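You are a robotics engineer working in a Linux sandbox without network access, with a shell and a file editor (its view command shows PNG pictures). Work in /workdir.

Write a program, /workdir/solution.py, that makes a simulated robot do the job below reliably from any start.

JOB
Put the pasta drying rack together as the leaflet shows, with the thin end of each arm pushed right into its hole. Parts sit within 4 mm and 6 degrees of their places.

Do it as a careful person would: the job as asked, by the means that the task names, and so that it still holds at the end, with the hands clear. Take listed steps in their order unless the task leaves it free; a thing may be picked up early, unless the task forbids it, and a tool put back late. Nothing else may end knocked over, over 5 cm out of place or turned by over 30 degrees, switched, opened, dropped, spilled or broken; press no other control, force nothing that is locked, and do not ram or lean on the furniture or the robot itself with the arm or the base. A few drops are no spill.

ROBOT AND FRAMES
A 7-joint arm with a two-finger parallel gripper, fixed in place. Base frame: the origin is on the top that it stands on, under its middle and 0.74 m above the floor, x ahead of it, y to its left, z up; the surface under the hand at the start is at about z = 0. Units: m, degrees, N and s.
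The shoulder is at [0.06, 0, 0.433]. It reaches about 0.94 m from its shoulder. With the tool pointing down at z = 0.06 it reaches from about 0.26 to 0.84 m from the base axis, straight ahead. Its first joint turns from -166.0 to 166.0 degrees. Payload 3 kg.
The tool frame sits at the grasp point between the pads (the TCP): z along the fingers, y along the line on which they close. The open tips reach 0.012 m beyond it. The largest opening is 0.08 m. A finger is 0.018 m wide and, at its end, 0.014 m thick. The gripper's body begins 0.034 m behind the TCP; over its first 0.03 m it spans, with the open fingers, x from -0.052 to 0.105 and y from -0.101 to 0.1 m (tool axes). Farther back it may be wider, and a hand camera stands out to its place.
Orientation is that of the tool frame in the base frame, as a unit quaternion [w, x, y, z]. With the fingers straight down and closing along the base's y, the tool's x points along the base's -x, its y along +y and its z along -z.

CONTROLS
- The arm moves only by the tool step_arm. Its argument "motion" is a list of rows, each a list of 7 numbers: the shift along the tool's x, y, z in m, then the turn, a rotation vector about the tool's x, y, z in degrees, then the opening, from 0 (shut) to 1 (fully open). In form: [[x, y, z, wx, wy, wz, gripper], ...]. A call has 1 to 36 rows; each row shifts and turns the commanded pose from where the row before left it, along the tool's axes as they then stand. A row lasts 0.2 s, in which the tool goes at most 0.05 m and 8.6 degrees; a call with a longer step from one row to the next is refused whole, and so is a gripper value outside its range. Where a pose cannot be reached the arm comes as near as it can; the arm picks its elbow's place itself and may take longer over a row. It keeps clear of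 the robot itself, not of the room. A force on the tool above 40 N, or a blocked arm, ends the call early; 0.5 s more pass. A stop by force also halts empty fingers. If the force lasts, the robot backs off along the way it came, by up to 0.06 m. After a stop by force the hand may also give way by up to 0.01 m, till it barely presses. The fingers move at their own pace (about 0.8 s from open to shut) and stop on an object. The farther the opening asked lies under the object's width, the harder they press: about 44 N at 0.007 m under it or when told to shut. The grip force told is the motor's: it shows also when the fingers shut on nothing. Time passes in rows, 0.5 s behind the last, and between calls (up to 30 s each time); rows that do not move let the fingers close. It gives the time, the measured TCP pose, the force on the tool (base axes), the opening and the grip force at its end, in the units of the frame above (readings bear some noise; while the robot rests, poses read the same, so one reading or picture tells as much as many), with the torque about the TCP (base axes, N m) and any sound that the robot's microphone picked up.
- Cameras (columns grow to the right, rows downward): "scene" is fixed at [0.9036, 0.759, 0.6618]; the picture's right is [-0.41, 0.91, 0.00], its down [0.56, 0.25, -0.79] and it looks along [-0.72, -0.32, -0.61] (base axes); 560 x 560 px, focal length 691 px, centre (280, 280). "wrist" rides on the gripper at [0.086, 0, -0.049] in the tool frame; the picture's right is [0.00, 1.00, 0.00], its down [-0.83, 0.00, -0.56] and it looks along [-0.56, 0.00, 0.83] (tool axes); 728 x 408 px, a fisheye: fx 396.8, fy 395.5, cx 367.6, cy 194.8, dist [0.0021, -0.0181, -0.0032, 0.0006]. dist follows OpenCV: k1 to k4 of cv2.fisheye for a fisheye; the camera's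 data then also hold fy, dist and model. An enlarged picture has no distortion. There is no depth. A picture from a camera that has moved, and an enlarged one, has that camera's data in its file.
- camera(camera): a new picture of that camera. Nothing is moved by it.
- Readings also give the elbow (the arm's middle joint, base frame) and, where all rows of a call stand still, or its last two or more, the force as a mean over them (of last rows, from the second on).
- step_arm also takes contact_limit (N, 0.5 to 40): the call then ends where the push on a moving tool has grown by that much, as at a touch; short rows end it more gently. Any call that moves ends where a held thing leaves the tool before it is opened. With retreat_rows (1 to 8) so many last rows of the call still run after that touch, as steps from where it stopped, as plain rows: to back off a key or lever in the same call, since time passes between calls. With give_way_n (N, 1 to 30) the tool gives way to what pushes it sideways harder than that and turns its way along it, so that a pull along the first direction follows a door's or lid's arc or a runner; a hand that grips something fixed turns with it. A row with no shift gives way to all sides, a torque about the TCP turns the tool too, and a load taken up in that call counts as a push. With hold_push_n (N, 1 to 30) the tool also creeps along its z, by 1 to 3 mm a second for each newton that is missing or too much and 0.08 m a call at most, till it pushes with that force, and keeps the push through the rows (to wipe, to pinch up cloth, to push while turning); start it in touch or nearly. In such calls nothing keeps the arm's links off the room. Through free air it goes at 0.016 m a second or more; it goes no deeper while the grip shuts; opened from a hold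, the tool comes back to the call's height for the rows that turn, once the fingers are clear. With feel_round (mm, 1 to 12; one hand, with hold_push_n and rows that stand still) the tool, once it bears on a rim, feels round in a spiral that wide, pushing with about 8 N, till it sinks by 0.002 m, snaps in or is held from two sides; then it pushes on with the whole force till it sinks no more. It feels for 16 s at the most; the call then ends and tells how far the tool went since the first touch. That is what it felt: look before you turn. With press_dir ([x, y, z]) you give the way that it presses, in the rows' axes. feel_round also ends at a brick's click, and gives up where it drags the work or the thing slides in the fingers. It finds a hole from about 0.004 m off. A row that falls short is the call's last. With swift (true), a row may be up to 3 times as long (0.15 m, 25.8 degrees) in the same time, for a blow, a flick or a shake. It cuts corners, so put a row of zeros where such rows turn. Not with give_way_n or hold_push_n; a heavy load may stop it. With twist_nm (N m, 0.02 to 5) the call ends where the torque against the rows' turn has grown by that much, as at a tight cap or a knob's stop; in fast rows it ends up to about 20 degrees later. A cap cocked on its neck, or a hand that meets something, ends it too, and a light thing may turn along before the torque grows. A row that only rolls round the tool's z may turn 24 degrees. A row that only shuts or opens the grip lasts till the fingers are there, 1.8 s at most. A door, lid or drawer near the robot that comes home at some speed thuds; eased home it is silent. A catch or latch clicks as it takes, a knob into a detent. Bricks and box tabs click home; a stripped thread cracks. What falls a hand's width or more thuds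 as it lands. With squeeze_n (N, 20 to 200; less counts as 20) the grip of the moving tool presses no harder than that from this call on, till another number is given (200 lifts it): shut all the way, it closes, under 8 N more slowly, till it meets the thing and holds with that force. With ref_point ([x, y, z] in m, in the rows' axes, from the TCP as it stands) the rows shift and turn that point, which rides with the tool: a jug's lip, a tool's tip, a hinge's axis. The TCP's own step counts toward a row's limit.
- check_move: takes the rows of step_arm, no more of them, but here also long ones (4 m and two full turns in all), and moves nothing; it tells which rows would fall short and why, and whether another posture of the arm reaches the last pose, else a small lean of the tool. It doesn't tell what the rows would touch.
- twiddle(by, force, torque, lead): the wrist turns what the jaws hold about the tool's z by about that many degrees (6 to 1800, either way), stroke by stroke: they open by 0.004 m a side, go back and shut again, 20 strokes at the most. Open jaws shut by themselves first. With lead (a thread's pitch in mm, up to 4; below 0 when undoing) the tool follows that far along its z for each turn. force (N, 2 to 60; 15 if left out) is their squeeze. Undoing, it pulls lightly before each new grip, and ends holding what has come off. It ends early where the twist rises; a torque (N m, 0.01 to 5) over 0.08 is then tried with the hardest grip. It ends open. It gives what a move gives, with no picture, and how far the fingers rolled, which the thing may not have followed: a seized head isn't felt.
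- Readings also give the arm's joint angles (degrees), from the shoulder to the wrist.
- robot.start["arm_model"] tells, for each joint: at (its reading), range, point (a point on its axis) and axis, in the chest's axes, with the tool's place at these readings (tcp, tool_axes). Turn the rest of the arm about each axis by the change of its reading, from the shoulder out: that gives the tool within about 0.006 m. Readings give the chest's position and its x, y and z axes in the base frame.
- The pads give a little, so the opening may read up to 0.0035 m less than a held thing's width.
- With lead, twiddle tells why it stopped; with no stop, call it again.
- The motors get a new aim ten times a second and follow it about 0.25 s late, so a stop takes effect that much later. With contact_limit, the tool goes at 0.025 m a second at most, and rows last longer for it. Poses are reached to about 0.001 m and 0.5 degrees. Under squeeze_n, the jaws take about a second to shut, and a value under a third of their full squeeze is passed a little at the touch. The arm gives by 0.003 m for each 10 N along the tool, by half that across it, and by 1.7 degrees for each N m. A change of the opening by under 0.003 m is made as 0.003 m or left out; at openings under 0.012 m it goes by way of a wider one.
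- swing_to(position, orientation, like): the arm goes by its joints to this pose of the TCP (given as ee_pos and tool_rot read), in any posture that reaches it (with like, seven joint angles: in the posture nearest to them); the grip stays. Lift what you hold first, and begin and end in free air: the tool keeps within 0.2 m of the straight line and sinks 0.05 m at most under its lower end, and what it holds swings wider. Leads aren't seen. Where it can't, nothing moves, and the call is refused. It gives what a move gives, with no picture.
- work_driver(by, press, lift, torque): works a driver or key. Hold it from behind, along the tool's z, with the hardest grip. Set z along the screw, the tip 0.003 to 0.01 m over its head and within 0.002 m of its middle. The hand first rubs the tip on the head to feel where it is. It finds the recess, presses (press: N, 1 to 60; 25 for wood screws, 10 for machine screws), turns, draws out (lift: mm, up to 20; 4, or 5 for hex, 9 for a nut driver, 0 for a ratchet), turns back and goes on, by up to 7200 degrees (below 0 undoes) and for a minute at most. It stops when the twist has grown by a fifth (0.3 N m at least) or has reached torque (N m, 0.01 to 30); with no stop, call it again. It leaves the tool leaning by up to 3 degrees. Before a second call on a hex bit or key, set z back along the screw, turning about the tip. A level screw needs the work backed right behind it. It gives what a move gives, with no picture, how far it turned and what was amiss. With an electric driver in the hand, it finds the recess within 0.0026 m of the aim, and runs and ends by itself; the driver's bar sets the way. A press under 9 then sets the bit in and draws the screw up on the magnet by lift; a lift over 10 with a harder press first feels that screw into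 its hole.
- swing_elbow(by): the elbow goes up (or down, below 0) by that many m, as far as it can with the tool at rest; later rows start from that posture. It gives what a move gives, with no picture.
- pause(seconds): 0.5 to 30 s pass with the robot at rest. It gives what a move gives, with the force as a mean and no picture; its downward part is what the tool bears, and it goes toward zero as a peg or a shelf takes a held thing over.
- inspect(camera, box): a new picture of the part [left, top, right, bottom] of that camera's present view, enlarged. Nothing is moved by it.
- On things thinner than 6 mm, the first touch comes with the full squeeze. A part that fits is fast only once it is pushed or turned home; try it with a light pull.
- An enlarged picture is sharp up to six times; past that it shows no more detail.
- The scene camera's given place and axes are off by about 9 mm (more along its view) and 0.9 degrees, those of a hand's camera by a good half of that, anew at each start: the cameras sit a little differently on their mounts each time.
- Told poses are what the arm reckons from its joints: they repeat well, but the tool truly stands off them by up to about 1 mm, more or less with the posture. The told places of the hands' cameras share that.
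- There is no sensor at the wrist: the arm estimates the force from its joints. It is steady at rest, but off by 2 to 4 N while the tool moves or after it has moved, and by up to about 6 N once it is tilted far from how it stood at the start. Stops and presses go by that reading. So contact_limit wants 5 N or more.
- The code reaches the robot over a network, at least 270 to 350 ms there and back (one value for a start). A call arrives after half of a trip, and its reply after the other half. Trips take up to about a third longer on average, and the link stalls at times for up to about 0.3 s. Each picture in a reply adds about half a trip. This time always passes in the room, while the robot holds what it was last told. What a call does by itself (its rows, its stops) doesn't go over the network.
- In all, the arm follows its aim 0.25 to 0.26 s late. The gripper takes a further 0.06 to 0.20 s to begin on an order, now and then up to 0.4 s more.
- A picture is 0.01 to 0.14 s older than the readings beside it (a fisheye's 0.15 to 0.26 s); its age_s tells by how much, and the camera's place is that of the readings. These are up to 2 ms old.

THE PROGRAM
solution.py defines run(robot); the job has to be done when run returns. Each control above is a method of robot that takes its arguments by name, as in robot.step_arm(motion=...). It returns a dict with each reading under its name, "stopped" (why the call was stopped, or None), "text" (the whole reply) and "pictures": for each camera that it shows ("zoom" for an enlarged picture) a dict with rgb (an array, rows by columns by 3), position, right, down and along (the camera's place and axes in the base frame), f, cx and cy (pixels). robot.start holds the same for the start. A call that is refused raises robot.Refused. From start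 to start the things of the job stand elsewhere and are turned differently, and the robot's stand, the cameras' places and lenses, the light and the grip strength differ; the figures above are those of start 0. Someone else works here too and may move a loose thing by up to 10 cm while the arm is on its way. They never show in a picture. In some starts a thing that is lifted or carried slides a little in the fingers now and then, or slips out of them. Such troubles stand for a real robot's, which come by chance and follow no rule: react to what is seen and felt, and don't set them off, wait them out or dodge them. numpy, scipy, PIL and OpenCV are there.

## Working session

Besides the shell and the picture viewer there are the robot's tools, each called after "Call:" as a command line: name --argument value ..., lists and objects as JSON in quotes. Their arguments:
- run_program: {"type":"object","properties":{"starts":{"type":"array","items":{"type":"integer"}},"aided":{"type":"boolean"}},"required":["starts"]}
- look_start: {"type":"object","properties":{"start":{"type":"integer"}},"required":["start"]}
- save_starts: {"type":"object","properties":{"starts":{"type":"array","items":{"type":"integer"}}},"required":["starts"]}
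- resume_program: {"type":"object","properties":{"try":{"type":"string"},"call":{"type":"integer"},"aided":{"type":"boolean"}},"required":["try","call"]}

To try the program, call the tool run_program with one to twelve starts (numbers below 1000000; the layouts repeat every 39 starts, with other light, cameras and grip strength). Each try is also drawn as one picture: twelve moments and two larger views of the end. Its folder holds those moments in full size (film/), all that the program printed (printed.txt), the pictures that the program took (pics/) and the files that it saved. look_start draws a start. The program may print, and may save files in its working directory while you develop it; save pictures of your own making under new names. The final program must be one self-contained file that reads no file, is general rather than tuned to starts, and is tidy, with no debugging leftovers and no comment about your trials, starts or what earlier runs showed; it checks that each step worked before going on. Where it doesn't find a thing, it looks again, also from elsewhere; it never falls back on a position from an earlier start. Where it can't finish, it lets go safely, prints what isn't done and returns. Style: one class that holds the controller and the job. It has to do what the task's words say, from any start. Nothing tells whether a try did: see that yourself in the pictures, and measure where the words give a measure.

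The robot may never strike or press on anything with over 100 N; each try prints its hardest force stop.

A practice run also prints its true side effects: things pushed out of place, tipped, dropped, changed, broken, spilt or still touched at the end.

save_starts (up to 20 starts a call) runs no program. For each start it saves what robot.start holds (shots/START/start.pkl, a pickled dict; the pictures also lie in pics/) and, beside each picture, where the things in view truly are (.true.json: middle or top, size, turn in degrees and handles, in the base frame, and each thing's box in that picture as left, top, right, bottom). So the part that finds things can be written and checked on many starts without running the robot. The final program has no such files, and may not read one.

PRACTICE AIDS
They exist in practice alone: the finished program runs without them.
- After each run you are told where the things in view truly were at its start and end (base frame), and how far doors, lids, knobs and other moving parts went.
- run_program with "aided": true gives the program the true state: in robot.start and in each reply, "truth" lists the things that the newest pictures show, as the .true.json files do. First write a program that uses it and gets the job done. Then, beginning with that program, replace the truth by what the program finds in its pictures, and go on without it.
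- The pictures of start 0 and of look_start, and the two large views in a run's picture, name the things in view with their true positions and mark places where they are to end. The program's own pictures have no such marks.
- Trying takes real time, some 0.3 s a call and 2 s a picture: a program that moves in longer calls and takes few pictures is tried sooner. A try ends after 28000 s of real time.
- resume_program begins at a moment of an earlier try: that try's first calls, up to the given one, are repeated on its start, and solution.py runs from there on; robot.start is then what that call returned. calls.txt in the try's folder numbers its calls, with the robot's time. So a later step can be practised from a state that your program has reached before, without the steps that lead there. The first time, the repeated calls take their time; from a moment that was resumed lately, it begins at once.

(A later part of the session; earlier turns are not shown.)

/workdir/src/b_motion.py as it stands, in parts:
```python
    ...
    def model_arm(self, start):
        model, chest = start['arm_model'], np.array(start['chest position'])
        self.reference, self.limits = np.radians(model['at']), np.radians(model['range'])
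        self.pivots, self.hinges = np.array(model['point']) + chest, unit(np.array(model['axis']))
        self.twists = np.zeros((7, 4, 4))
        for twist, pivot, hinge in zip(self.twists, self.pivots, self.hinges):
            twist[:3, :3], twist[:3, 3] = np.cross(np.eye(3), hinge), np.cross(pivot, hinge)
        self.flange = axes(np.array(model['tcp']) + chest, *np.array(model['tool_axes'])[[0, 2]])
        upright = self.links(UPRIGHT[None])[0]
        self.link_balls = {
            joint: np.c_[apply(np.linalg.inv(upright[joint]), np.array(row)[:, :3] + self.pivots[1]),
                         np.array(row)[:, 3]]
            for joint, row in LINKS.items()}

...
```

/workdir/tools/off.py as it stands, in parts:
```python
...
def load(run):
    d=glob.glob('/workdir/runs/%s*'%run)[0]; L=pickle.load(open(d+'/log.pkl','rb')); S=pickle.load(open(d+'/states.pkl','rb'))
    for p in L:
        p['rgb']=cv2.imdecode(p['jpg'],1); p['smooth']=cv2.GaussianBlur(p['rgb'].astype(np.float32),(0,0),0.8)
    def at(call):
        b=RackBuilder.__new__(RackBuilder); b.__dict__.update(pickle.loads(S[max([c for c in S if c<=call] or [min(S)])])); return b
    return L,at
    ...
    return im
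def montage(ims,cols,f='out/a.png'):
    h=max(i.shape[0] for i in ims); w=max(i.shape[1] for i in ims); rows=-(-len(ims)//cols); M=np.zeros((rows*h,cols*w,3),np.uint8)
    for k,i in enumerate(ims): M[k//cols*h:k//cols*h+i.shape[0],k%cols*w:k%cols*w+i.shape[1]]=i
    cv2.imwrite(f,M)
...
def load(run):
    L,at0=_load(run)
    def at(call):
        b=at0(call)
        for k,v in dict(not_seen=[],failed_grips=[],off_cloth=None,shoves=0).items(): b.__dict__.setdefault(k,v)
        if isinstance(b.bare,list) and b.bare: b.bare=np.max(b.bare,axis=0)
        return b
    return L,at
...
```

Call:
run_program --starts '[222,223,224,225,226,227,228,229,230,231,232,233]'

```text
start 222: the program ran to its end; ended at 753 s after 307 calls; force stops 0; side effects: none; picture: runs/060_start222/film.png
truly, at the start (base frame, m): rack foot middle [0.533, 0.201, 0.029], turned 0.0 degrees; rack post middle [0.363, 0.356, 0.025], turned 92.0 degrees; rack head middle [0.758, 0.354, 0.036], turned -154.0 degrees; rack arm middle [0.388, 0.206, 0.029], turned -90.0 degrees; rack arm middle [0.343, 0.206, 0.029], turned -90.0 degrees; rack arm middle [0.298, 0.206, 0.029], turned -90.0 degrees; rack arm middle [0.253, 0.207, 0.029], turned -90.0 degrees; rack arm middle [0.678, 0.206, 0.029], turned -90.0 degrees; rack arm middle [0.723, 0.206, 0.029], turned -90.0 degrees; rack arm middle [0.768, 0.206, 0.029], turned -90.0 degrees; rack arm middle [0.813, 0.205, 0.029], turned -90.0 degrees; drying rack leaflet middle [0.281, 0.529, 0.133], turned 1.0 degrees; drying rack board middle [0.533, 0.251, 0.014], turned 0.0 degrees
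truly, at the end (base frame, m): rack foot middle [0.533, 0.201, 0.029], turned 0.0 degrees; rack post middle [0.533, 0.201, 0.136], turned 180.0 degrees; rack head middle [0.533, 0.201, 0.25], turned -90.0 degrees; rack arm middle [0.532, 0.298, 0.262], turned 90.0 degrees; rack arm middle [0.463, 0.132, 0.262], turned -135.0 degrees; rack arm middle [0.464, 0.27, 0.262], turned 134.0 degrees; rack arm middle [0.601, 0.271, 0.262], turned 46.0 degrees; rack arm middle [0.63, 0.2, 0.262], turned -1.0 degrees; rack arm middle [0.435, 0.202, 0.262], turned 179.0 degrees; rack arm middle [0.532, 0.103, 0.262], turned -90.0 degrees; rack arm middle [0.602, 0.132, 0.262], turned -44.0 degrees
The head isn't where it was.
The rack is put together.

start 223: the program ran to its end; ended at 915 s after 363 calls; force stops 0; side effects: none; picture: runs/060_start223/film.png
truly, at the start (base frame, m): rack foot middle [0.549, 0.286, 0.029], turned -131.0 degrees; rack post middle [0.778, 0.31, 0.025], turned -47.0 degrees; rack head middle [0.647, 0.144, 0.036], turned -69.0 degrees; rack arm middle [0.649, 0.39, 0.029], turned 139.0 degrees; rack arm middle [0.678, 0.424, 0.029], turned 139.0 degrees; rack arm middle [0.708, 0.458, 0.029], turned 139.0 degrees; rack arm middle [0.738, 0.492, 0.029], turned 139.0 degrees; rack arm middle [0.457, 0.173, 0.029], turned 139.0 degrees; rack arm middle [0.427, 0.139, 0.029], turned 139.0 degrees; rack arm middle [0.397, 0.106, 0.029], turned 139.0 degrees; rack arm middle [0.367, 0.072, 0.029], turned 139.0 degrees; drying rack board middle [0.587, 0.252, 0.014], turned -131.0 degrees; green t-shirt middle [0.666, -0.088, 0.032], its own corners (two of the hem, then the upper outer ends) [[0.607, -0.035, 0.001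], [0.664, -0.08, 0.001], [0.632, -0.192, 0.001], [0.682, 0.005, 0.001]], the middle of its top edge [0.71, -0.163, 0.005], 21% lying open
truly, at the end (base frame, m): rack foot middle [0.549, 0.286, 0.029], turned -131.0 degrees; rack post middle [0.549, 0.286, 0.136], turned 138.0 degrees; rack head middle [0.549, 0.286, 0.25], turned -41.0 degrees; rack arm middle [0.615, 0.358, 0.262], turned 48.0 degrees; rack arm middle [0.623, 0.221, 0.262], turned -41.0 degrees; rack arm middle [0.555, 0.188, 0.262], turned -86.0 degrees; rack arm middle [0.543, 0.383, 0.262], turned 93.0 degrees; rack arm middle [0.484, 0.213, 0.262], turned -132.0 degrees; rack arm middle [0.477, 0.352, 0.262], turned 137.0 degrees; rack arm middle [0.452, 0.28, 0.262], turned -177.0 degrees; rack arm middle [0.647, 0.292, 0.262], turned 3.0 degrees
The post isn't where it was.
The arm slipped out of the fingers.
The rack is put together.

start 224: the program ran to its end; ended at 743 s after 298 calls; force stops 0; side effects: none; picture: runs/060_start224/film.png
truly, at the start (base frame, m): rack foot middle [0.547, 0.192, 0.029], turned 4.0 degrees; rack post middle [0.368, 0.336, 0.025], turned 86.0 degrees; rack head middle [0.532, 0.321, 0.036], turned 93.0 degrees; rack arm middle [0.403, 0.188, 0.029], turned -86.0 degrees; rack arm middle [0.358, 0.185, 0.029], turned -86.0 degrees; rack arm middle [0.313, 0.182, 0.029], turned -86.0 degrees; rack arm middle [0.268, 0.179, 0.029], turned -86.0 degrees; rack arm middle [0.692, 0.206, 0.029], turned -86.0 degrees; rack arm middle [0.737, 0.208, 0.029], turned -86.0 degrees; rack arm middle [0.782, 0.211, 0.029], turned -86.0 degrees; rack arm middle [0.827, 0.214, 0.029], turned -86.0 degrees; drying rack leaflet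 middle [0.265, 0.532, 0.133], turned 0.0 degrees
truly, at the end (base frame, m): rack foot middle [0.547, 0.192, 0.029], turned 4.0 degrees; rack post middle [0.547, 0.192, 0.136], turned 94.0 degrees; rack head middle [0.547, 0.191, 0.25], turned 94.0 degrees; rack arm middle [0.54, 0.289, 0.262], turned 94.0 degrees; rack arm middle [0.482, 0.118, 0.262], turned -132.0 degrees; rack arm middle [0.611, 0.265, 0.262], turned 49.0 degrees; rack arm middle [0.474, 0.256, 0.262], turned 138.0 degrees; rack arm middle [0.449, 0.186, 0.262], turned -177.0 degrees; rack arm middle [0.645, 0.197, 0.262], turned 4.0 degrees; rack arm middle [0.552, 0.094, 0.262], turned -87.0 degrees; rack arm middle [0.621, 0.127, 0.262], turned -41.0 degrees
The head isn't where it was.
The rack is put together.

start 225: the program ran to its end; ended at 1009 s after 377 calls; force stops 0; side effects: none; picture: runs/060_start225/film.png
truly, at the start (base frame, m): rack foot middle [0.523, 0.277, 0.029], turned -176.0 degrees; rack post middle [0.37, 0.418, 0.025], turned 75.0 degrees; rack head middle [0.668, 0.424, 0.036], turned -176.0 degrees; rack arm middle [0.397, 0.268, 0.029], turned -89.0 degrees; rack arm middle [0.352, 0.267, 0.029], turned -89.0 degrees; rack arm middle [0.307, 0.267, 0.029], turned -89.0 degrees; rack arm middle [0.262, 0.266, 0.029], turned -89.0 degrees; rack arm middle [0.687, 0.27, 0.029], turned -89.0 degrees; rack arm middle [0.732, 0.271, 0.029], turned -89.0 degrees; rack arm middle [0.777, 0.271, 0.029], turned -89.0 degrees; rack arm middle [0.822, 0.272, 0.029], turned -89.0 degrees
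truly, at the end (base frame, m): rack foot middle [0.523, 0.277, 0.029], turned -176.0 degrees; rack post middle [0.523, 0.277, 0.136], turned 94.0 degrees; rack head middle [0.523, 0.277, 0.25], turned -176.0 degrees; rack arm middle [0.426, 0.268, 0.262], turned -175.0 degrees; rack arm middle [0.597, 0.213, 0.262], turned -41.0 degrees; rack arm middle [0.459, 0.203, 0.262], turned -131.0 degrees; rack arm middle [0.587, 0.351, 0.262], turned 50.0 degrees; rack arm middle [0.515, 0.374, 0.262], turned 95.0 degrees; rack arm middle [0.53, 0.179, 0.262], turned -86.0 degrees; rack arm middle [0.621, 0.284, 0.262], turned 4.0 degrees; rack arm middle [0.45, 0.341, 0.262], turned 139.0 degrees
The arm slipped out of the fingers.
The rack is put together.

start 226: the program ran to its end; ended at 820 s after 333 calls; force stops 0; side effects: none; picture: runs/060_start226/film.png
truly, at the start (base frame, m): rack foot middle [0.197, -0.448, 0.029], turned -91.0 degrees; rack post middle [0.355, -0.281, 0.025], turned -8.0 degrees; rack head middle [0.369, -0.469, 0.036], turned 152.0 degrees; rack arm middle [0.205, -0.303, 0.029], turned 179.0 degrees; rack arm middle [0.206, -0.258, 0.029], turned 179.0 degrees; rack arm middle [0.207, -0.213, 0.029], turned 179.0 degrees; rack arm middle [0.208, -0.168, 0.029], turned 179.0 degrees; rack arm middle [0.198, -0.593, 0.029], turned 179.0 degrees; rack arm middle [0.197, -0.638, 0.029], turned 179.0 degrees; rack arm middle [0.196, -0.683, 0.029], turned 179.0 degrees; rack arm middle [0.195, -0.728, 0.029], turned 179.0 degrees; drying rack board middle [0.247, -0.449, 0.014], turned -91.0 degrees; green t-shirt middle [0.533, -0.64, 0.032], its own corners (two of the hem, then the upper outer ends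) [[0.454, -0.645, 0.001], [0.526, -0.636, 0.001], [0.583, -0.739, 0.001], [0.478, -0.564, 0.001]], the middle of its top edge [0.617, -0.663, 0.005], 21% lying open; drying rack leaflet middle [0.52, -0.196, 0.133], turned -90.0 degrees
truly, at the end (base frame, m): rack foot middle [0.197, -0.448, 0.029], turned -91.0 degrees; rack post middle [0.197, -0.448, 0.136], turned 89.0 degrees; rack head middle [0.196, -0.448, 0.25], turned 179.0 degrees; rack arm middle [0.199, -0.35, 0.262], turned 88.0 degrees; rack arm middle [0.126, -0.516, 0.262], turned -136.0 degrees; rack arm middle [0.129, -0.377, 0.262], turned 133.0 degrees; rack arm middle [0.267, -0.38, 0.262], turned 43.0 degrees; rack arm middle [0.263, -0.519, 0.262], turned -47.0 degrees; rack arm middle [0.098, -0.444, 0.262], turned 178.0 degrees; rack arm middle [0.294, -0.45, 0.262], turned -2.0 degrees; rack arm middle [0.193, -0.545, 0.262], turned -92.0 degrees
The rack is put together.

start 227: the program ran to its end; ended at 779 s after 305 calls; force stops 0; side effects: none; picture: runs/060_start227/film.png
truly, at the start (base frame, m): rack foot middle [0.553, 0.246, 0.029], turned 4.0 degrees; rack post middle [0.373, 0.39, 0.025], turned 86.0 degrees; rack head middle [0.556, 0.43, 0.036], turned 110.0 degrees; rack arm middle [0.408, 0.242, 0.029], turned -86.0 degrees; rack arm middle [0.363, 0.239, 0.029], turned -86.0 degrees; rack arm middle [0.319, 0.236, 0.029], turned -86.0 degrees; rack arm middle [0.274, 0.233, 0.029], turned -86.0 degrees; rack arm middle [0.698, 0.261, 0.029], turned -86.0 degrees; rack arm middle [0.743, 0.264, 0.029], turned -86.0 degrees; rack arm middle [0.788, 0.267, 0.029], turned -86.0 degrees; rack arm middle [0.832, 0.27, 0.029],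 turned -86.0 degrees; drying rack leaflet middle [0.25, 0.58, 0.133], turned 0.0 degrees
truly, at the end (base frame, m): rack foot middle [0.553, 0.246, 0.029], turned 4.0 degrees; rack post middle [0.553, 0.247, 0.136], turned 94.0 degrees; rack head middle [0.553, 0.246, 0.25], turned 94.0 degrees; rack arm middle [0.547, 0.344, 0.262], turned 94.0 degrees; rack arm middle [0.617, 0.32, 0.262], turned 49.0 degrees; rack arm middle [0.49, 0.171, 0.262], turned -130.0 degrees; rack arm middle [0.48, 0.311, 0.262], turned 138.0 degrees; rack arm middle [0.559, 0.148, 0.262], turned -87.0 degrees; rack arm middle [0.455, 0.241, 0.262], turned -177.0 degrees; rack arm middle [0.65, 0.254, 0.262], turned 5.0 degrees; rack arm middle [0.626, 0.181, 0.262], turned -42.0 degrees
The rack is put together.

start 228: the program ran to its end; ended at 860 s after 354 calls; force stops 0; side effects: none; picture: runs/060_start228/film.png
truly, at the start (base frame, m): rack foot middle [0.249, 0.501, 0.029], turned -89.0 degrees; rack post middle [0.402, 0.673, 0.025], turned -7.0 degrees; rack head middle [0.421, 0.502, 0.036], turned 105.0 degrees; rack arm middle [0.253, 0.646, 0.029], turned -179.0 degrees; rack arm middle [0.252, 0.691, 0.029], turned -179.0 degrees; rack arm middle [0.252, 0.736, 0.029], turned -179.0 degrees; rack arm middle [0.251, 0.781, 0.029], turned -179.0 degrees; rack arm middle [0.255, 0.356, 0.029], turned -179.0 degrees; rack arm middle [0.256, 0.311, 0.029], turned -179.0 degrees; rack arm middle [0.256, 0.266, 0.029], turned -179.0 degrees; rack arm middle [0.256, 0.221, 0.029], turned -179.0 degrees; green t-shirt middle [0.583, 0.359, 0.032], its own corners (two of the hem, then the upper outer ends) [[0.504, 0.355, 0.001],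 [0.576, 0.363, 0.001], [0.632, 0.261, 0.001], [0.528, 0.436, 0.001]], the middle of its top edge [0.667, 0.337, 0.005], 21% lying open; red tea towel middle [0.41, -0.023, 0.02], its own corners [[0.519, 0.053, 0.001], [0.466, -0.046, 0.001], [0.463, -0.058, 0.013], [0.323, 0.015, 0.006]], 22% lying open
truly, at the end (base frame, m): rack foot middle [0.249, 0.501, 0.029], turned -89.0 degrees; rack post middle [0.249, 0.501, 0.136], turned -180.0 degrees; rack head middle [0.249, 0.501, 0.25], turned 91.0 degrees; rack arm middle [0.249, 0.599, 0.262], turned 89.0 degrees; rack arm middle [0.346, 0.503, 0.262], turned 1.0 degrees; rack arm middle [0.18, 0.431, 0.262], turned -135.0 degrees; rack arm middle [0.179, 0.57, 0.262], turned 135.0 degrees; rack arm middle [0.249, 0.403, 0.262], turned -89.0 degrees; rack arm middle [0.151, 0.501, 0.262], turned 180.0 degrees; rack arm middle [0.318, 0.57, 0.262], turned 45.0 degrees; rack arm middle [0.318, 0.433, 0.262], turned -44.0 degrees
The post isn't where it was.
The rack is put together.

start 229: the program ran to its end; ended at 1438 s after 590 calls; force stops 0; side effects: dr arm5 on the floor; picture: runs/060_start229/film.png
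truly, at the start (base frame, m): rack foot middle [0.517, 0.236, 0.029], turned 91.0 degrees; rack post middle [0.38, 0.41, 0.025], turned 82.0 degrees; rack head middle [0.746, 0.419, 0.036], turned -45.0 degrees; rack arm middle [0.406, 0.26, 0.029], turned -90.0 degrees; rack arm middle [0.361, 0.26, 0.029], turned -90.0 degrees; rack arm middle [0.316, 0.26, 0.029], turned -90.0 degrees; rack arm middle [0.271, 0.26, 0.029], turned -90.0 degrees; rack arm middle [0.696, 0.26, 0.029], turned -90.0 degrees; rack arm middle [0.741, 0.26, 0.029], turned -90.0 degrees; rack arm middle [0.786, 0.26, 0.029], turned -90.0 degrees; rack arm middle [0.831, 0.26, 0.029], turned -90.0 degrees; drying rack leaflet middle [0.3, 0.58, 0.133], turned 0.0 degrees
truly, at the end (base frame, m): rack foot middle [0.517, 0.236, 0.029], turned 91.0 degrees; rack post middle [0.517, 0.236, 0.136], turned 91.0 degrees; rack head middle [0.621, 0.074, 0.024], turned 135.0 degrees; rack arm middle [0.281, 0.1, 0.005], turned 180.0 degrees; rack arm middle [0.287, 0.329, 0.027], turned 114.0 degrees; rack arm middle [0.719, 0.077, 0.036], turned 3.0 degrees; rack arm middle [0.618, -0.024, 0.036], turned -92.0 degrees; rack arm middle [0.55, 0.006, 0.036], turned -137.0 degrees; rack arm middle [0.399, -0.203, -0.735], turned -53.0 degrees; rack arm middle [0.69, 0.143, 0.036], turned 46.0 degrees; rack arm middle [0.69, 0.005, 0.036], turned -45.0 degrees; drying rack board middle [0.55, 0.305, 0.014], turned 0.0 degrees
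An arm on the rack can't be reached.
The arm slipped out of the fingers.
The head isn't where it was.
Something is in the way to the head.
Something is in the way to the head.
Something is in the way to the head.
Something is in the way to the head.
Something is in the way to the head.
Something is in the way to the head.
Something is in the way to the head.
Something is in the way to the head.
Something is in the way to the head.
Something is in the way to the head.
Not done: the head is not in place, 8 of the 8 arms are not seen right in their holes.

start 230: the program ran to its end; ended at 744 s after 300 calls; force stops 0; side effects: none; picture: runs/060_start230/film.png
truly, at the start (base frame, m): rack foot middle [0.555, 0.244, 0.029], turned -3.0 degrees; rack post middle [0.394, 0.408, 0.025], turned 85.0 degrees; rack head middle [0.706, 0.401, 0.036], turned 19.0 degrees; rack arm middle [0.411, 0.257, 0.029], turned -93.0 degrees; rack arm middle [0.366, 0.26, 0.029], turned -93.0 degrees; rack arm middle [0.321, 0.263, 0.029], turned -93.0 degrees; rack arm middle [0.276, 0.265, 0.029], turned -93.0 degrees; rack arm middle [0.7, 0.24, 0.029], turned -93.0 degrees; rack arm middle [0.745, 0.237, 0.029], turned -93.0 degrees; rack arm middle [0.79, 0.235, 0.029], turned -93.0 degrees; rack arm middle [0.835, 0.232, 0.029], turned -93.0 degrees; drying rack board middle [0.558, 0.294, 0.014], turned -3.0 degrees
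truly, at the end (base frame, m): rack foot middle [0.555, 0.244, 0.029], turned -3.0 degrees; rack post middle [0.555, 0.244, 0.136], turned 87.0 degrees; rack head middle [0.555, 0.244, 0.25], turned -3.0 degrees; rack arm middle [0.56, 0.341, 0.262], turned 87.0 degrees; rack arm middle [0.483, 0.178, 0.262], turned -138.0 degrees; rack arm middle [0.489, 0.316, 0.262], turned 132.0 degrees; rack arm middle [0.629, 0.308, 0.262], turned 41.0 degrees; rack arm middle [0.458, 0.25, 0.262], turned 176.0 degrees; rack arm middle [0.653, 0.238, 0.262], turned -4.0 degrees; rack arm middle [0.548, 0.146, 0.262], turned -95.0 degrees; rack arm middle [0.62, 0.17, 0.262], turned -48.0 degrees
The head slipped out of the fingers.
The rack is put together.

start 231: the program ran to its end; ended at 730 s after 292 calls; force stops 0; side effects: none; picture: runs/060_start231/film.png
truly, at the start (base frame, m): rack foot middle [0.521, 0.222, 0.029], turned 166.0 degrees; rack post middle [0.335, 0.37, 0.025], turned 92.0 degrees; rack head middle [0.572, 0.39, 0.036], turned 164.0 degrees; rack arm middle [0.361, 0.22, 0.029], turned -90.0 degrees; rack arm middle [0.316, 0.22, 0.029], turned -90.0 degrees; rack arm middle [0.271, 0.22, 0.029], turned -90.0 degrees; rack arm middle [0.226, 0.22, 0.029], turned -90.0 degrees; rack arm middle [0.651, 0.222, 0.029], turned -90.0 degrees; rack arm middle [0.696, 0.222, 0.029], turned -90.0 degrees; rack arm middle [0.741, 0.222, 0.029], turned -90.0 degrees; rack arm middle [0.786, 0.222, 0.029], turned -90.0 degrees; drying rack board middle [0.505, 0.266, 0.014], turned 0.0 degrees; drying rack leaflet middle [0.3, 0.53, 0.133], turned 0.0 degrees
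truly, at the end (base frame, m): rack foot middle [0.522, 0.222, 0.029], turned 166.0 degrees; rack post middle [0.522, 0.222, 0.136], turned 166.0 degrees; rack head middle [0.521, 0.222, 0.25], turned 166.0 degrees; rack arm middle [0.571, 0.138, 0.262], turned -59.0 degrees; rack arm middle [0.437, 0.172, 0.263], turned -150.0 degrees; rack arm middle [0.605, 0.272, 0.262], turned 31.0 degrees; rack arm middle [0.473, 0.307, 0.262], turned 119.0 degrees; rack arm middle [0.498, 0.127, 0.262], turned -104.0 degrees; rack arm middle [0.616, 0.198, 0.262], turned -14.0 degrees; rack arm middle [0.544, 0.317, 0.262], turned 77.0 degrees; rack arm middle [0.426, 0.246, 0.262], turned 166.0 degrees
The rack is put together.

start 232: the program ran to its end; ended at 749 s after 298 calls; force stops 0; side effects: none; picture: runs/060_start232/film.png
truly, at the start (base frame, m): rack foot middle [0.548, 0.271, 0.029], turned -134.0 degrees; rack post middle [0.778, 0.285, 0.025], turned -49.0 degrees; rack head middle [0.605, 0.126, 0.036], turned -152.0 degrees; rack arm middle [0.652, 0.371, 0.029], turned 136.0 degrees; rack arm middle [0.684, 0.403, 0.029], turned 136.0 degrees; rack arm middle [0.715, 0.436, 0.029], turned 136.0 degrees; rack arm middle [0.746, 0.468, 0.029], turned 136.0 degrees; rack arm middle [0.45, 0.163, 0.029], turned 136.0 degrees; rack arm middle [0.419, 0.131, 0.029], turned 136.0 degrees; rack arm middle [0.387, 0.098, 0.029], turned 136.0 degrees; rack arm middle [0.356, 0.066, 0.029], turned 136.0 degrees; green t-shirt middle [0.666, -0.088, 0.032], its own corners (two of the hem, then the upper outer ends) [[0.607, -0.035, 0.001], [0.664, -0.08, 0.001], [0.632, -0.192, 0.001], [0.682, 0.005, 0.001]], the middle of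 its top edge [0.71, -0.163, 0.005], 21% lying open; red tea towel middle [0.273, -0.236, 0.02], its own corners [[0.404, -0.259, 0.001], [0.297, -0.292, 0.001], [0.286, -0.297, 0.013], [0.239, -0.148, 0.006]], 22% lying open
truly, at the end (base frame, m): rack foot middle [0.548, 0.271, 0.029], turned -134.0 degrees; rack head middle [0.548, 0.271, 0.25], turned -134.0 degrees; rack arm middle [0.618, 0.202, 0.262], turned -45.0 degrees; rack arm middle [0.617, 0.341, 0.262], turned 46.0 degrees; rack arm middle [0.547, 0.369, 0.262], turned 91.0 degrees; rack arm middle [0.646, 0.272, 0.262], turned 0.0 degrees; rack arm middle [0.481, 0.2, 0.262], turned -133.0 degrees; rack arm middle [0.478, 0.34, 0.262], turned 135.0 degrees; rack arm middle [0.45, 0.27, 0.262], turned -179.0 degrees; rack arm middle [0.549, 0.173, 0.262], turned -90.0 degrees
The rack is put together.

start 233: the program ran to its end; ended at 690 s after 276 calls; force stops 0; side effects: none; picture: runs/060_start233/film.png
truly, at the start (base frame, m): rack foot middle [0.525, 0.238, 0.029], turned 2.0 degrees; rack post middle [0.35, 0.387, 0.025], turned 88.0 degrees; rack head middle [0.619, 0.381, 0.036], turned 1.0 degrees; rack arm middle [0.38, 0.238, 0.029], turned -88.0 degrees; rack arm middle [0.335, 0.237, 0.029], turned -88.0 degrees; rack arm middle [0.29, 0.236, 0.029], turned -88.0 degrees; rack arm middle [0.245, 0.234, 0.029], turned -88.0 degrees; rack arm middle [0.67, 0.247, 0.029], turned -88.0 degrees; rack arm middle [0.715, 0.249, 0.029], turned -88.0 degrees; rack arm middle [0.76, 0.25, 0.029], turned -88.0 degrees; rack arm middle [0.805, 0.251, 0.029], turned -88.0 degrees; drying rack leaflet middle [0.252, 0.573, 0.133], turned 0.0 degrees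; drying rack board middle [0.523, 0.288, 0.014], turned 2.0 degrees
truly, at the end (base frame, m): rack foot middle [0.525, 0.238, 0.029], turned 2.0 degrees; rack post middle [0.525, 0.238, 0.136], turned 92.0 degrees; rack head middle [0.525, 0.238, 0.25], turned 2.0 degrees; rack arm middle [0.521, 0.336, 0.262], turned 92.0 degrees; rack arm middle [0.591, 0.31, 0.262], turned 48.0 degrees; rack arm middle [0.454, 0.305, 0.262], turned 137.0 degrees; rack arm middle [0.459, 0.166, 0.262], turned -132.0 degrees; rack arm middle [0.528, 0.14, 0.262], turned -88.0 degrees; rack arm middle [0.427, 0.235, 0.262], turned -178.0 degrees; rack arm middle [0.622, 0.24, 0.262], turned 2.0 degrees; rack arm middle [0.596, 0.17, 0.262], turned -43.0 degrees
The rack is put together.
```

View /workdir/runs/060_start229/film.png

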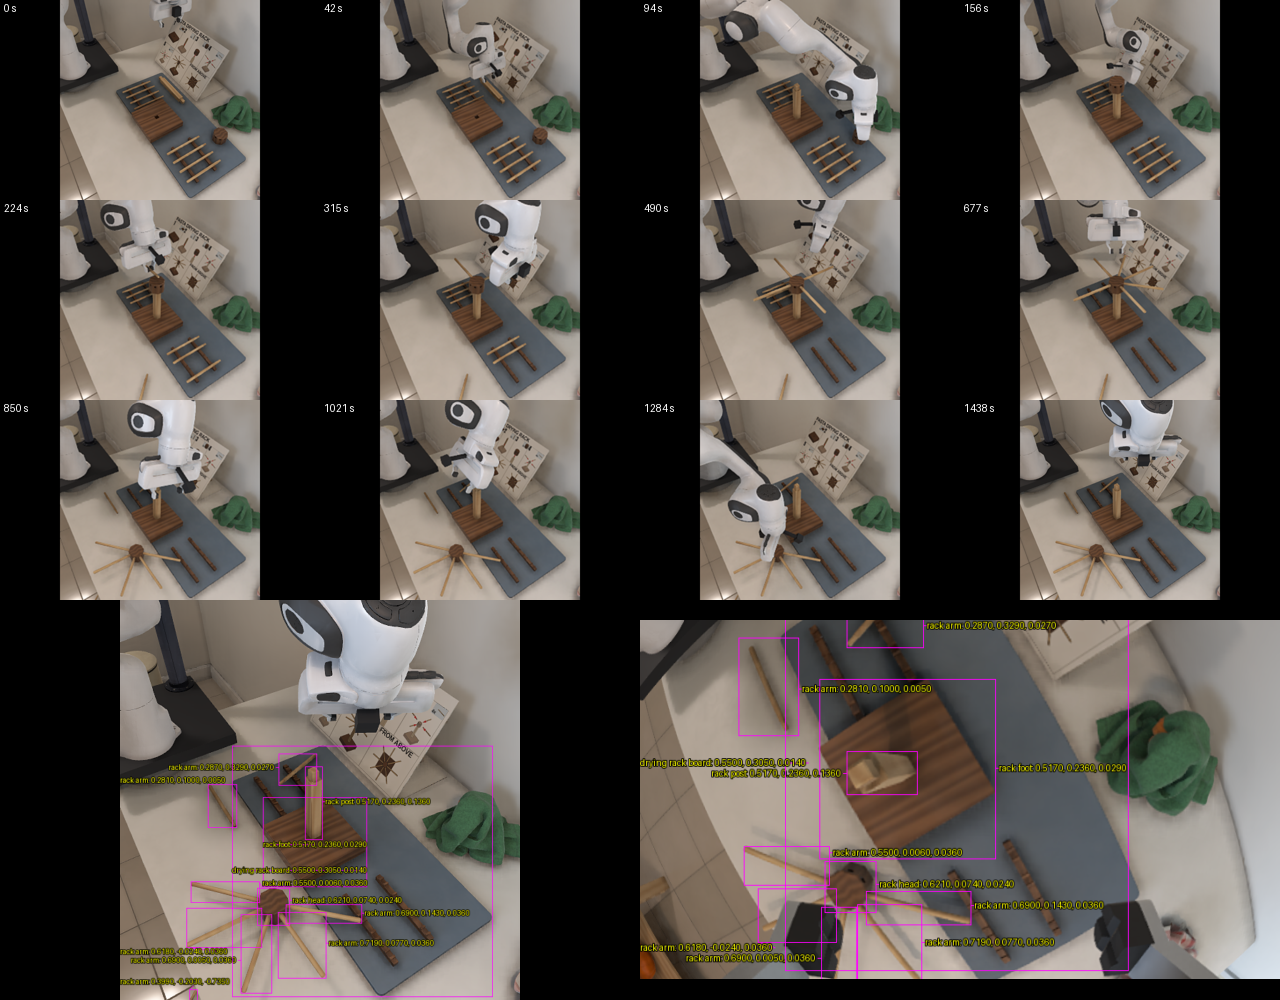

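```bash
cd /workdir; awk '{printf "%s:%s:%s ",$1,$2,substr($4,1,4)}' runs/060_start229/calls.txt | cut -c1-9000 | fold -w 250 | sed -n '11,24p'; ls runs/060_start229/pics | grep png | tr '\n' ' ' | cut -c1-1500; cat src/d_find.py
```

```text
8:428.6:paus 179:428.9:came 180:431.1:swin 181:432.9:swin 182:434.3:paus 183:434.6:came 184:437.4:swin 185:439.2:swin 186:440.5:paus 187:440.9:insp 188:445.2:swin 189:446.5:paus 190:446.8:insp 191:451.4:step 192:452.9:swin 193:454.2:paus 194:454.5:ca
me 195:456.1:step 196:460.9:step 197:462.5:step 198:466.6:step 199:466.9:insp 200:470.4:step 201:471.9:step 202:473.5:step 203:473.8:insp 204:478.0:swin 205:479.4:paus 206:479.7:insp 207:490.2:swin 208:492.4:swin 209:494.5:swin 210:495.8:paus 211:496
.1:came 212:498.8:step 213:503.6:step 214:505.2:step 215:507.1:step 216:509.7:swin 217:512.0:swin 218:514.4:swin 219:515.8:paus 220:516.1:insp 221:520.6:step 222:524.8:step 223:525.2:insp 224:531.4:step 225:531.7:insp 226:534.9:step 227:536.3:step 22
8:537.9:step 229:538.2:insp 230:545.6:swin 231:547.5:swin 232:549.4:swin 233:550.9:paus 234:551.2:came 235:553.9:step 236:558.8:step 237:560.2:step 238:562.2:step 239:565.5:swin 240:568.6:swin 241:571.2:swin 242:572.5:paus 243:572.8:insp 244:576.4:st
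ep 245:580.7:step 246:581.0:insp 247:588.1:step 248:588.5:insp 249:592.3:step 250:593.8:step 251:595.4:step 252:595.7:insp 253:603.4:swin 254:607.0:swin 255:610.8:swin 256:612.1:paus 257:612.4:came 258:615.3:step 259:620.1:step 260:621.7:step 261:623
.6:step 262:628.0:swin 263:629.6:swin 264:631.9:swin 265:633.9:step 266:636.5:swin 267:637.9:paus 268:638.2:came 269:640.6:swin 270:642.7:swin 271:644.0:paus 272:644.3:came 273:647.4:swin 274:650.1:swin 275:651.4:swin 276:652.7:paus 277:653.0:came 27
8:656.8:swin 279:659.0:swin 280:660.4:paus 281:660.7:insp 282:677.5:step 283:679.4:swin 284:680.7:paus 285:681.3:came 286:683.9:step 287:688.8:step 288:690.4:step 289:692.2:step 290:696.8:swin 291:699.2:swin 292:700.5:paus 293:700.9:came 294:703.8:st
ep 295:705.4:step 296:706.7:step 297:708.1:step 298:709.8:step 299:713.7:swin 300:715.0:paus 301:715.4:came 302:719.4:step 303:724.2:step 304:725.6:step 305:727.5:step 306:730.0:swin 307:733.4:swin 308:736.2:swin 309:737.5:paus 310:737.9:insp 311:742
.0:swin 312:744.7:swin 313:746.0:paus 314:746.3:came 315:749.1:swin 316:751.0:swin 317:752.3:paus 318:752.6:came 319:756.9:swin 320:758.5:swin 321:760.8:swin 322:762.1:paus 323:762.4:came 324:765.7:swin 325:769.4:swin 326:770.7:paus 327:771.0:insp 32
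8:775.4:swin 329:778.3:swin 330:779.7:paus 331:780.0:insp 332:784.2:swin 333:785.5:paus 334:785.8:insp 335:805.4:swin 336:808.0:swin 337:811.3:swin 338:812.6:paus 339:812.9:came 340:814.6:step 341:817.7:step 342:818.8:step 343:820.3:step 344:822.2:st
ep 345:824.1:step 346:831.2:swin 347:833.2:swin 348:834.9:swin 349:836.6:swin 350:838.0:paus 351:838.3:came 352:840.3:swin 353:842.6:swin 354:843.9:paus 355:844.2:came 356:847.1:swin 357:849.7:swin 358:852.1:swin 359:853.4:paus 360:853.7:came 361:856
.9:swin 362:859.0:swin 363:860.3:paus 364:860.6:insp 365:864.8:swin 366:867.7:swin 367:869.0:paus 368:869.3:insp 369:873.5:swin 370:874.9:paus 371:875.2:insp 372:898.6:swin 373:899.9:paus 374:900.2:came 375:901.8:step 376:905.7:step 377:907.4:step 37
8:908.6:step 379:910.5:swin 380:912.5:swin 381:913.8:paus 382:914.1:came 383:917.0:swin 384:918.3:paus 385:918.6:came 386:921.6:swin 387:924.5:swin 388:925.8:paus 389:926.1:came 390:929.7:swin 391:931.5:swin 392:932.8:paus 393:933.2:insp 394:954.1:sw
in 395:955.5:paus 396:955.9:came 397:963.9:swin 398:965.2:paus 399:965.5:came 400:967.1:step 401:971.0:step 402:972.6:step 403:973.9:step 404:976.3:swin 405:978.6:swin 406:979.9:paus 407:980.3:came 408:983.2:swin 409:985.1:swin 410:986.4:paus 411:986
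000_scene.png 000_wrist.png 001_scene.png 006_wrist.png 010_wrist.png 014_wrist.png 019_wrist.png 029_wrist.png 034_zoom.png 051_zoom.png 056_wrist.png 065_wrist.png 075_zoom.png 081_wrist.png 094_wrist.png 105_wrist.png 115_zoom.png 118_zoom.png 122_zoom.png 124_zoom.png 128_zoom.png 135_wrist.png 144_zoom.png 147_zoom.png 150_zoom.png 154_zoom.png 159_wrist.png 168_zoom.png 171_zoom.png 174_zoom.png 178_zoom.png 183_wrist.png 191_zoom.png 195_zoom.png 197_zoom.png 201_zoom.png 205_zoom.png 208_wrist.png 212_wrist.png 215_wrist.png 220_wrist.png 224_zoom.png 227_zoom.png 231_wrist.png 237_zoom.png 241_zoom.png 244_zoom.png 250_wrist.png 259_zoom.png 263_zoom.png 265_zoom.png 269_zoom.png 275_wrist.png 284_zoom.png 288_zoom.png 290_zoom.png 294_zoom.png 300_wrist.png 311_wrist.png 316_wrist.png 321_wrist.png 325_zoom.png 330_wrist.png 338_wrist.png 347_wrist.png 356_zoom.png 360_wrist.png 365_wrist.png 370_wrist.png 374_zoom.png 378_zoom.png 381_zoom.png 387_wrist.png 399_wrist.png 403_wrist.png 409_wrist.png 413_zoom.png 417_zoom.png 420_zoom.png 424_wrist.png 432_wrist.png 435_wrist.png 439_wrist.png 443_zoom.png 447_wrist.png 450_wrist.png 458_wrist.png 462_wrist.png 466_wrist.png 469_zoom.png 473_wrist.png 477_wrist.png 485_wrist.png 488_wrist.png 492_wrist.png 495_zoom.png 499_wrist.png 502_wrist.png 509_wrist.png 512_wrist.png 516_wrist.png 520_zoom.png 524_wrist.png 528_wrist.png 535_wrist.png 538_wrist.png 542_wrist.png 545_zoom.png 549_wrist.png 558_wrist.png 561_wri

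    # ---- Finding things by their colours ----

    def along_sight(self, picture, points, height):
        """The points slid along their lines of sight to that height."""
        eye = self.eye(picture)[:3, 3]
        return eye + (points - eye) * (eye[2] - height) / (eye[2] - points[..., 2:])

    @staticmethod
    def materials(picture, colours):
        """How much each of some colours from a picture looks like table, board, pale and dark wood and cloth."""
        sample = np.log(picture['smooth'][::4, ::4].reshape(-1, 3) + 2)
        low, high = np.percentile(sample[:, 1], [55, 85])
        white = np.median(sample[(sample[:, 1] >= low) & (sample[:, 1] <= high)], axis=0)
        red, green, blue = (np.log(colours + 2) - white).transpose(2, 0, 1)
        warmth = red - blue
        wood = ramp(warmth, 0.15, 0.3) * ramp(green - blue, 0.08, 0.16) * ramp(red - green, -0.1, 0)
        pale = ramp(green + 4 * (2 * green - red - blue), -0.6, -0.2)
        table = ramp(np.abs(warmth), 0.2, 0.1) * ramp(green, -0.6, -0.35)
        board = ramp(warmth, -0.06, -0.14) * ramp(green, -1.5, -1.1) * ramp(green - blue, 0.1, 0)
        cloth = ramp(green - red, 0.1, 0.2) * ramp(green - blue, 0.05, 0.15)
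        return np.float32(np.dstack([table, board, wood * pale, wood * (1 - pale), cloth]))

    def board_on_table(self, picture):
        """The picture in greys, with the table light, the board dark and all else halfway."""
        greys = cv2.GaussianBlur(self.materials(picture, picture['smooth']) @ np.float32([100, -100, 0, 0, 0]),
                                 (0, 0), 1.5)
        return dict(picture, smooth=np.dstack([greys] * 3))

    def chart(self, picture, frame, reach, cell, boxes=()):
        """Maps of the materials that show on a square of a level plane."""
        side = np.arange(-round(reach / cell), round(reach / cell) + 1) * cell
        points = apply(frame, np.dstack([*np.meshgrid(side, side), np.zeros((len(side),) * 2)]))
        pixels = np.float32(self.project(picture, apply(np.linalg.inv(self.eye(picture)), points)))
        shown = self.in_sight(picture, self.along_sight(picture, points.reshape(-1, 3), 0), boxes)
        colours = cv2.remap(picture['smooth'], pixels[..., 0], pixels[..., 1], cv2.INTER_LINEAR)
        return self.materials(picture, colours) * shown.reshape(len(side), -1, 1)

    @staticmethod
    def search(maps, cell, pattern, angles):
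        """How well a pattern matches the maps at each cell, and at which angle it does best."""
        reach = max(np.hypot(*np.abs(np.reshape(box, (2, 2))).max(1)) for box, _ in pattern)
        x, y = np.meshgrid(*[np.arange(-int(reach / cell) - 1, int(reach / cell) + 2) * cell] * 2)
        best, best_angle = np.full(maps.shape[:2], -np.inf), np.zeros(maps.shape[:2])
        for angle in angles:
            c, s = np.cos(np.radians(angle)), np.sin(np.radians(angle))
            u, v, kernel = c * x + s * y, c * y - s * x, 0
            for (left, right, near, far), weights in pattern:
                inside = ramp(np.minimum(np.minimum(u - left, right - u), np.minimum(v - near, far - v)),
                              -cell / 2, cell / 2)
                kernel += np.float32(inside[..., None] / inside.sum() * weights)
            score = sum(cv2.filter2D(maps[..., k], -1, kernel[..., k], borderType=cv2.BORDER_CONSTANT)
                        for k in range(4) if kernel[..., k].any())
            best_angle[score > best], best = angle, np.maximum(score, best)
        return best, best_angle

    def matches(self, kind, picture, frame, reach, boxes=()):
        """Where round a frame a thing's pattern matches, best first. The poses' x runs along the pattern's."""
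        height, cell, angles = SEARCHES[kind]
        frame = frame @ shift(Z * height)
        score, angle = self.search(self.chart(picture, frame, reach, cell, boxes), cell, PATTERNS[kind], angles)
        rows, columns = np.nonzero((score >= cv2.dilate(score, np.ones((5, 5)))) & (score > 0.5))
        middle = len(score) // 2
        return [frame @ shift((c - middle) * cell, (r - middle) * cell, 0) @ turn(Z, angle[r, c])
                for r, c in sorted(zip(rows, columns), key=lambda spot: -score[spot])]

    def floors(self, point):
        """The heights of what a part may be resting on at a point, the likeliest first."""
        x, y, _ = apply(np.linalg.inv(self.board), point)
        on_foot = 'foot' in self.parts and np.abs(
            apply(np.linalg.inv(self.parts['foot']), point)[:2]).max() < FOOT_HALF + 0.015
        outside = max(abs(x) - BOARD_HALF[0], abs(y) - BOARD_HALF[1])
        options = [(BOARD_TOP + FOOT_HEIGHT, on_foot), (RAIL_TOP, 0.12 < abs(x) < 0.31 and -0.15 < y < 0.06),
                   (BOARD_TOP, outside < 0.015), (0, outside > -0.015)]
        return [height for height, possible in options if possible]

    def lays(self, picture, match, radius, half):
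        """How a bar may lie whose pattern matched there, as middle and direction.

        Either it is level, or one end is down and the other just so high that it clears what is under it.
        """
        middle, along = match[:3, 3], match[:3, 0]
        lays = [(self.along_sight(picture, middle, floor + radius), along) for floor in self.floors(middle)]
        spots = np.linspace(-half, half, 30)
        lays = [(at, way) for at, way in lays
                if self.room((at + spots[:, None] * way).T[None], radius, self.rails()) > -0.004]
        pale = self.chart(picture, match, 0.16, 0.002)[80, :, 2] > 0.3
        run = np.flatnonzero(np.cumsum(~pale) == np.sum(~pale[:81]))
        ends = middle + 0.002 * (run[[0, -1], None] - 79.5) * along
        props = [(self.board, (*BOARD_HALF, BOARD_TOP), 0)] + self.rails() + self.boxes(
            [(kind, place) for kind, place in self.things()
             if kind == 'foot' or np.linalg.norm((middle_of(kind, place) - middle)[:2]) > 0.02])
        for low, high in (ends, ends[::-1]) if len(run) > 30 else ():
            for floor in self.floors(low):
                start = self.along_sight(picture, low, floor + radius)
                ways = unit(self.along_sight(picture, high, start[2] + np.arange(0, 0.12, 0.003)[:, None]) - start)
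                first = np.argmax(self.room(start[:, None] + ways[..., None] * (spots + half), radius, props) > -0.002)
                lays += [(start + half * ways[first], ways[first])] * int(first > 0)
        return lays

    def guesses(self, kind, picture, match):
        """The poses that a thing may have whose pattern matched there."""
        middle, along = match[:3, 3], match[:3, 0]
        if kind in ('board', 'foot'):
            return [axes(middle * [1, 1, 0] + Z * BOARD_TOP * (kind == 'foot'), along, Z)]
        if kind == 'head':
            return [axes(self.along_sight(picture, middle, floor + 0.028) - 0.028 * Z, along, Z) @ turn(Z, yaw)
                    for floor in self.floors(middle) for yaw in (0, 15, 30)]
        if kind == 'post':
            return [axes(at, Z, way) for at, way in self.lays(picture, match, POST_HALF, POST_REACH)]
        return [axes(at, Z, sign * way) @ shift(Z * ARM_LENGTH / 2)
                for at, way in self.lays(picture, match, ARM_RADIUS, ARM_LENGTH / 2) for sign in (1, -1)]

    def best_fit(self, kind, guesses, pictures, reach, spread, boxes=()):
        """Of the fits from several guesses, the likeliest first, the one that explains most, and its support."""
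        fits = [self.fit([(kind, guess, spread)], pictures, reach, boxes)[0] for guess in guesses]
        merits = [(support - 0.35 - 0.002 * rank) * count for rank, (_, support, count) in enumerate(fits)]
        return fits[np.argmax(merits)][:2] if fits else (None, 0)

    def fit_lying(self, kind, guesses, pictures, reach, boxes=()):
        """The best fit of a loose part: flat on what is known to be under it, unless it clearly lies otherwise."""
        if kind not in ('post', 'arm'):
            return self.best_fit(kind, guesses, pictures, reach, SPREADS[kind], boxes)
        flat = self.best_fit(kind, [guess for guess in guesses if abs(guess[2, 2]) < 0.02], pictures, reach,
                             SPREADS[kind], boxes)
        free = flat if flat[1] > 0.75 else self.best_fit(kind, guesses, pictures, reach, SPREADS['aslant'], boxes)
        if free[1] < flat[1] + 0.08:
            return flat
        height, tilt = middle_of(kind, free[0])[2], abs(free[0][2, 2]) * ARM_LENGTH / 2
        differs = flat[0] is None or abs(height - middle_of(kind, flat[0])[2]) + tilt > 0.007
        sunk = max(0, ARM_RADIUS + tilt - height)
        return (shift(sunk * Z) @ free[0], free[1]) if differs and sunk < (0.004 if flat[1] > 0.5 else 0.009) else flat

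    def spot(self, kind, pictures, count=1):
        """Finds up to so many more parts of a kind."""
        found = []
        for picture in pictures:
            known = [(k, place) for k, place in self.things() if kind != 'foot' and (k != 'foot' or kind == 'head')]
            masks = self.boxes(known + [(kind, place) for place in found], 0.002)
            masks.append((self.board @ LEAFLET_BOX[0], LEAFLET_BOX[1], -0.01))
            matches = [match for match in self.matches(kind, picture, self.board @ shift(0, -0.1, 0), 0.6, masks)
                       if TABLE_Y[0] < apply(np.linalg.inv(self.board), match[:3, 3])[1] < TABLE_Y[1]]
            for match in matches[:count + 3]:
                place, support = self.fit_lying(kind, self.guesses(kind, picture, match), pictures, 0.006,
                                                self.boxes(known))
                others = [middle_of(k, other) for k, other in known + [(kind, place) for place in found] if k == kind]
                if (support > 0.5 and not self.is_phantom(kind, place)
                        and all(np.linalg.norm(middle_of(kind, place) - other) > 0.006 for other in others)):
                    found.append(place)
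                if len(found) == count:
                    return found
        return found

    def view(self, target, distance, facing, spread=180, lean=0):
        """Moves so that the wrist camera sees a point from that distance, if it can.

        The camera's side of the hand points toward `facing`, give or take `spread`, and
        the line of sight leans that way by about `lean`.
        """
        sight = self.wrist[:3, 3] + distance * turn(Y, -SIGHT)[:3, 2]
        poses, costs = [], []
        for yaw, pitch, bank in itertools.product(range(-150, 181, 30), (0, -15, 12), (0, -15, 15, -30, 30)):
            if abs(yaw) <= spread or (spread == 0 and yaw == 180):
                down = turn(Z, facing + yaw) @ turn(X, 180)
                poses.append([shift(target) @ down @ turn(X, bank) @ turn(Y, SIGHT + lean + pitch) @ shift(-sight)])
                costs.append(abs(pitch) / 20 + abs(bank) / 25 + (abs(yaw) / 120 if 0 < spread < 180 else 0))
        return self.go(poses, costs, least=0.02) is not None
```

```bash
cd /workdir && python - <<'EOF'
import cv2,numpy as np,json
d='runs/060_start229/pics/'
fs=['300_wrist','311_wrist','321_wrist','325_zoom','330_wrist','338_wrist','347_wrist','356_zoom','360_wrist']
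ims=[]
for f in fs:
    i=cv2.imread(d+f+'.png'); i=cv2.resize(i,None,fx=300/i.shape[0],fy=300/i.shape[0]); i=np.pad(i,((0,0),(0,536-i.shape[1]),(0,0))); cv2.putText(i,f,(5,20),0,0.6,(0,255,255),2); ims.append(i)
    j=json.load(open(d+f+'.json')); print(f,np.round(j['position'],3),np.round(j['along'],2),np.round(j['right'],2))
cv2.imwrite('out/a.png',np.vstack([np.hstack(ims[k:k+3]) for k in (0,3,6)]))
EOF
ls runs/060_start229
```

```text
300_wrist [0.344 0.374 0.123] [ 0.12 -0.7  -0.71] [0.98 0.   0.17]
311_wrist [0.55  0.295 0.48 ] [-0.    0.07 -1.  ] [-1.  0.  0.]
321_wrist [0.804 0.266 0.339] [-0.33 -0.   -0.95] [ 0. -1. -0.]
325_zoom [0.517 0.236 0.462] [-0.07  0.04 -1.  ] [-0.5  -0.87  0.  ]
330_wrist [0.517 0.263 0.388] [-0.02  0.4  -0.92] [-1.   -0.03  0.01]
338_wrist [0.632 0.063 0.128] [ 0.29 -0.29 -0.91] [ 0.7   0.71 -0.  ]
347_wrist [0.704 0.08  0.124] [ 0.35 -0.36 -0.86] [ 0.71  0.71 -0.  ]
356_zoom [0.53  0.267 0.351] [-0.27 -0.51 -0.81] [ 0.72 -0.67  0.18]
360_wrist [0.55  0.295 0.479] [-0.    0.07 -1.  ] [-1.  0.  0.]
calls.txt
film
film.png
pics
printed.txt
solution.py
```

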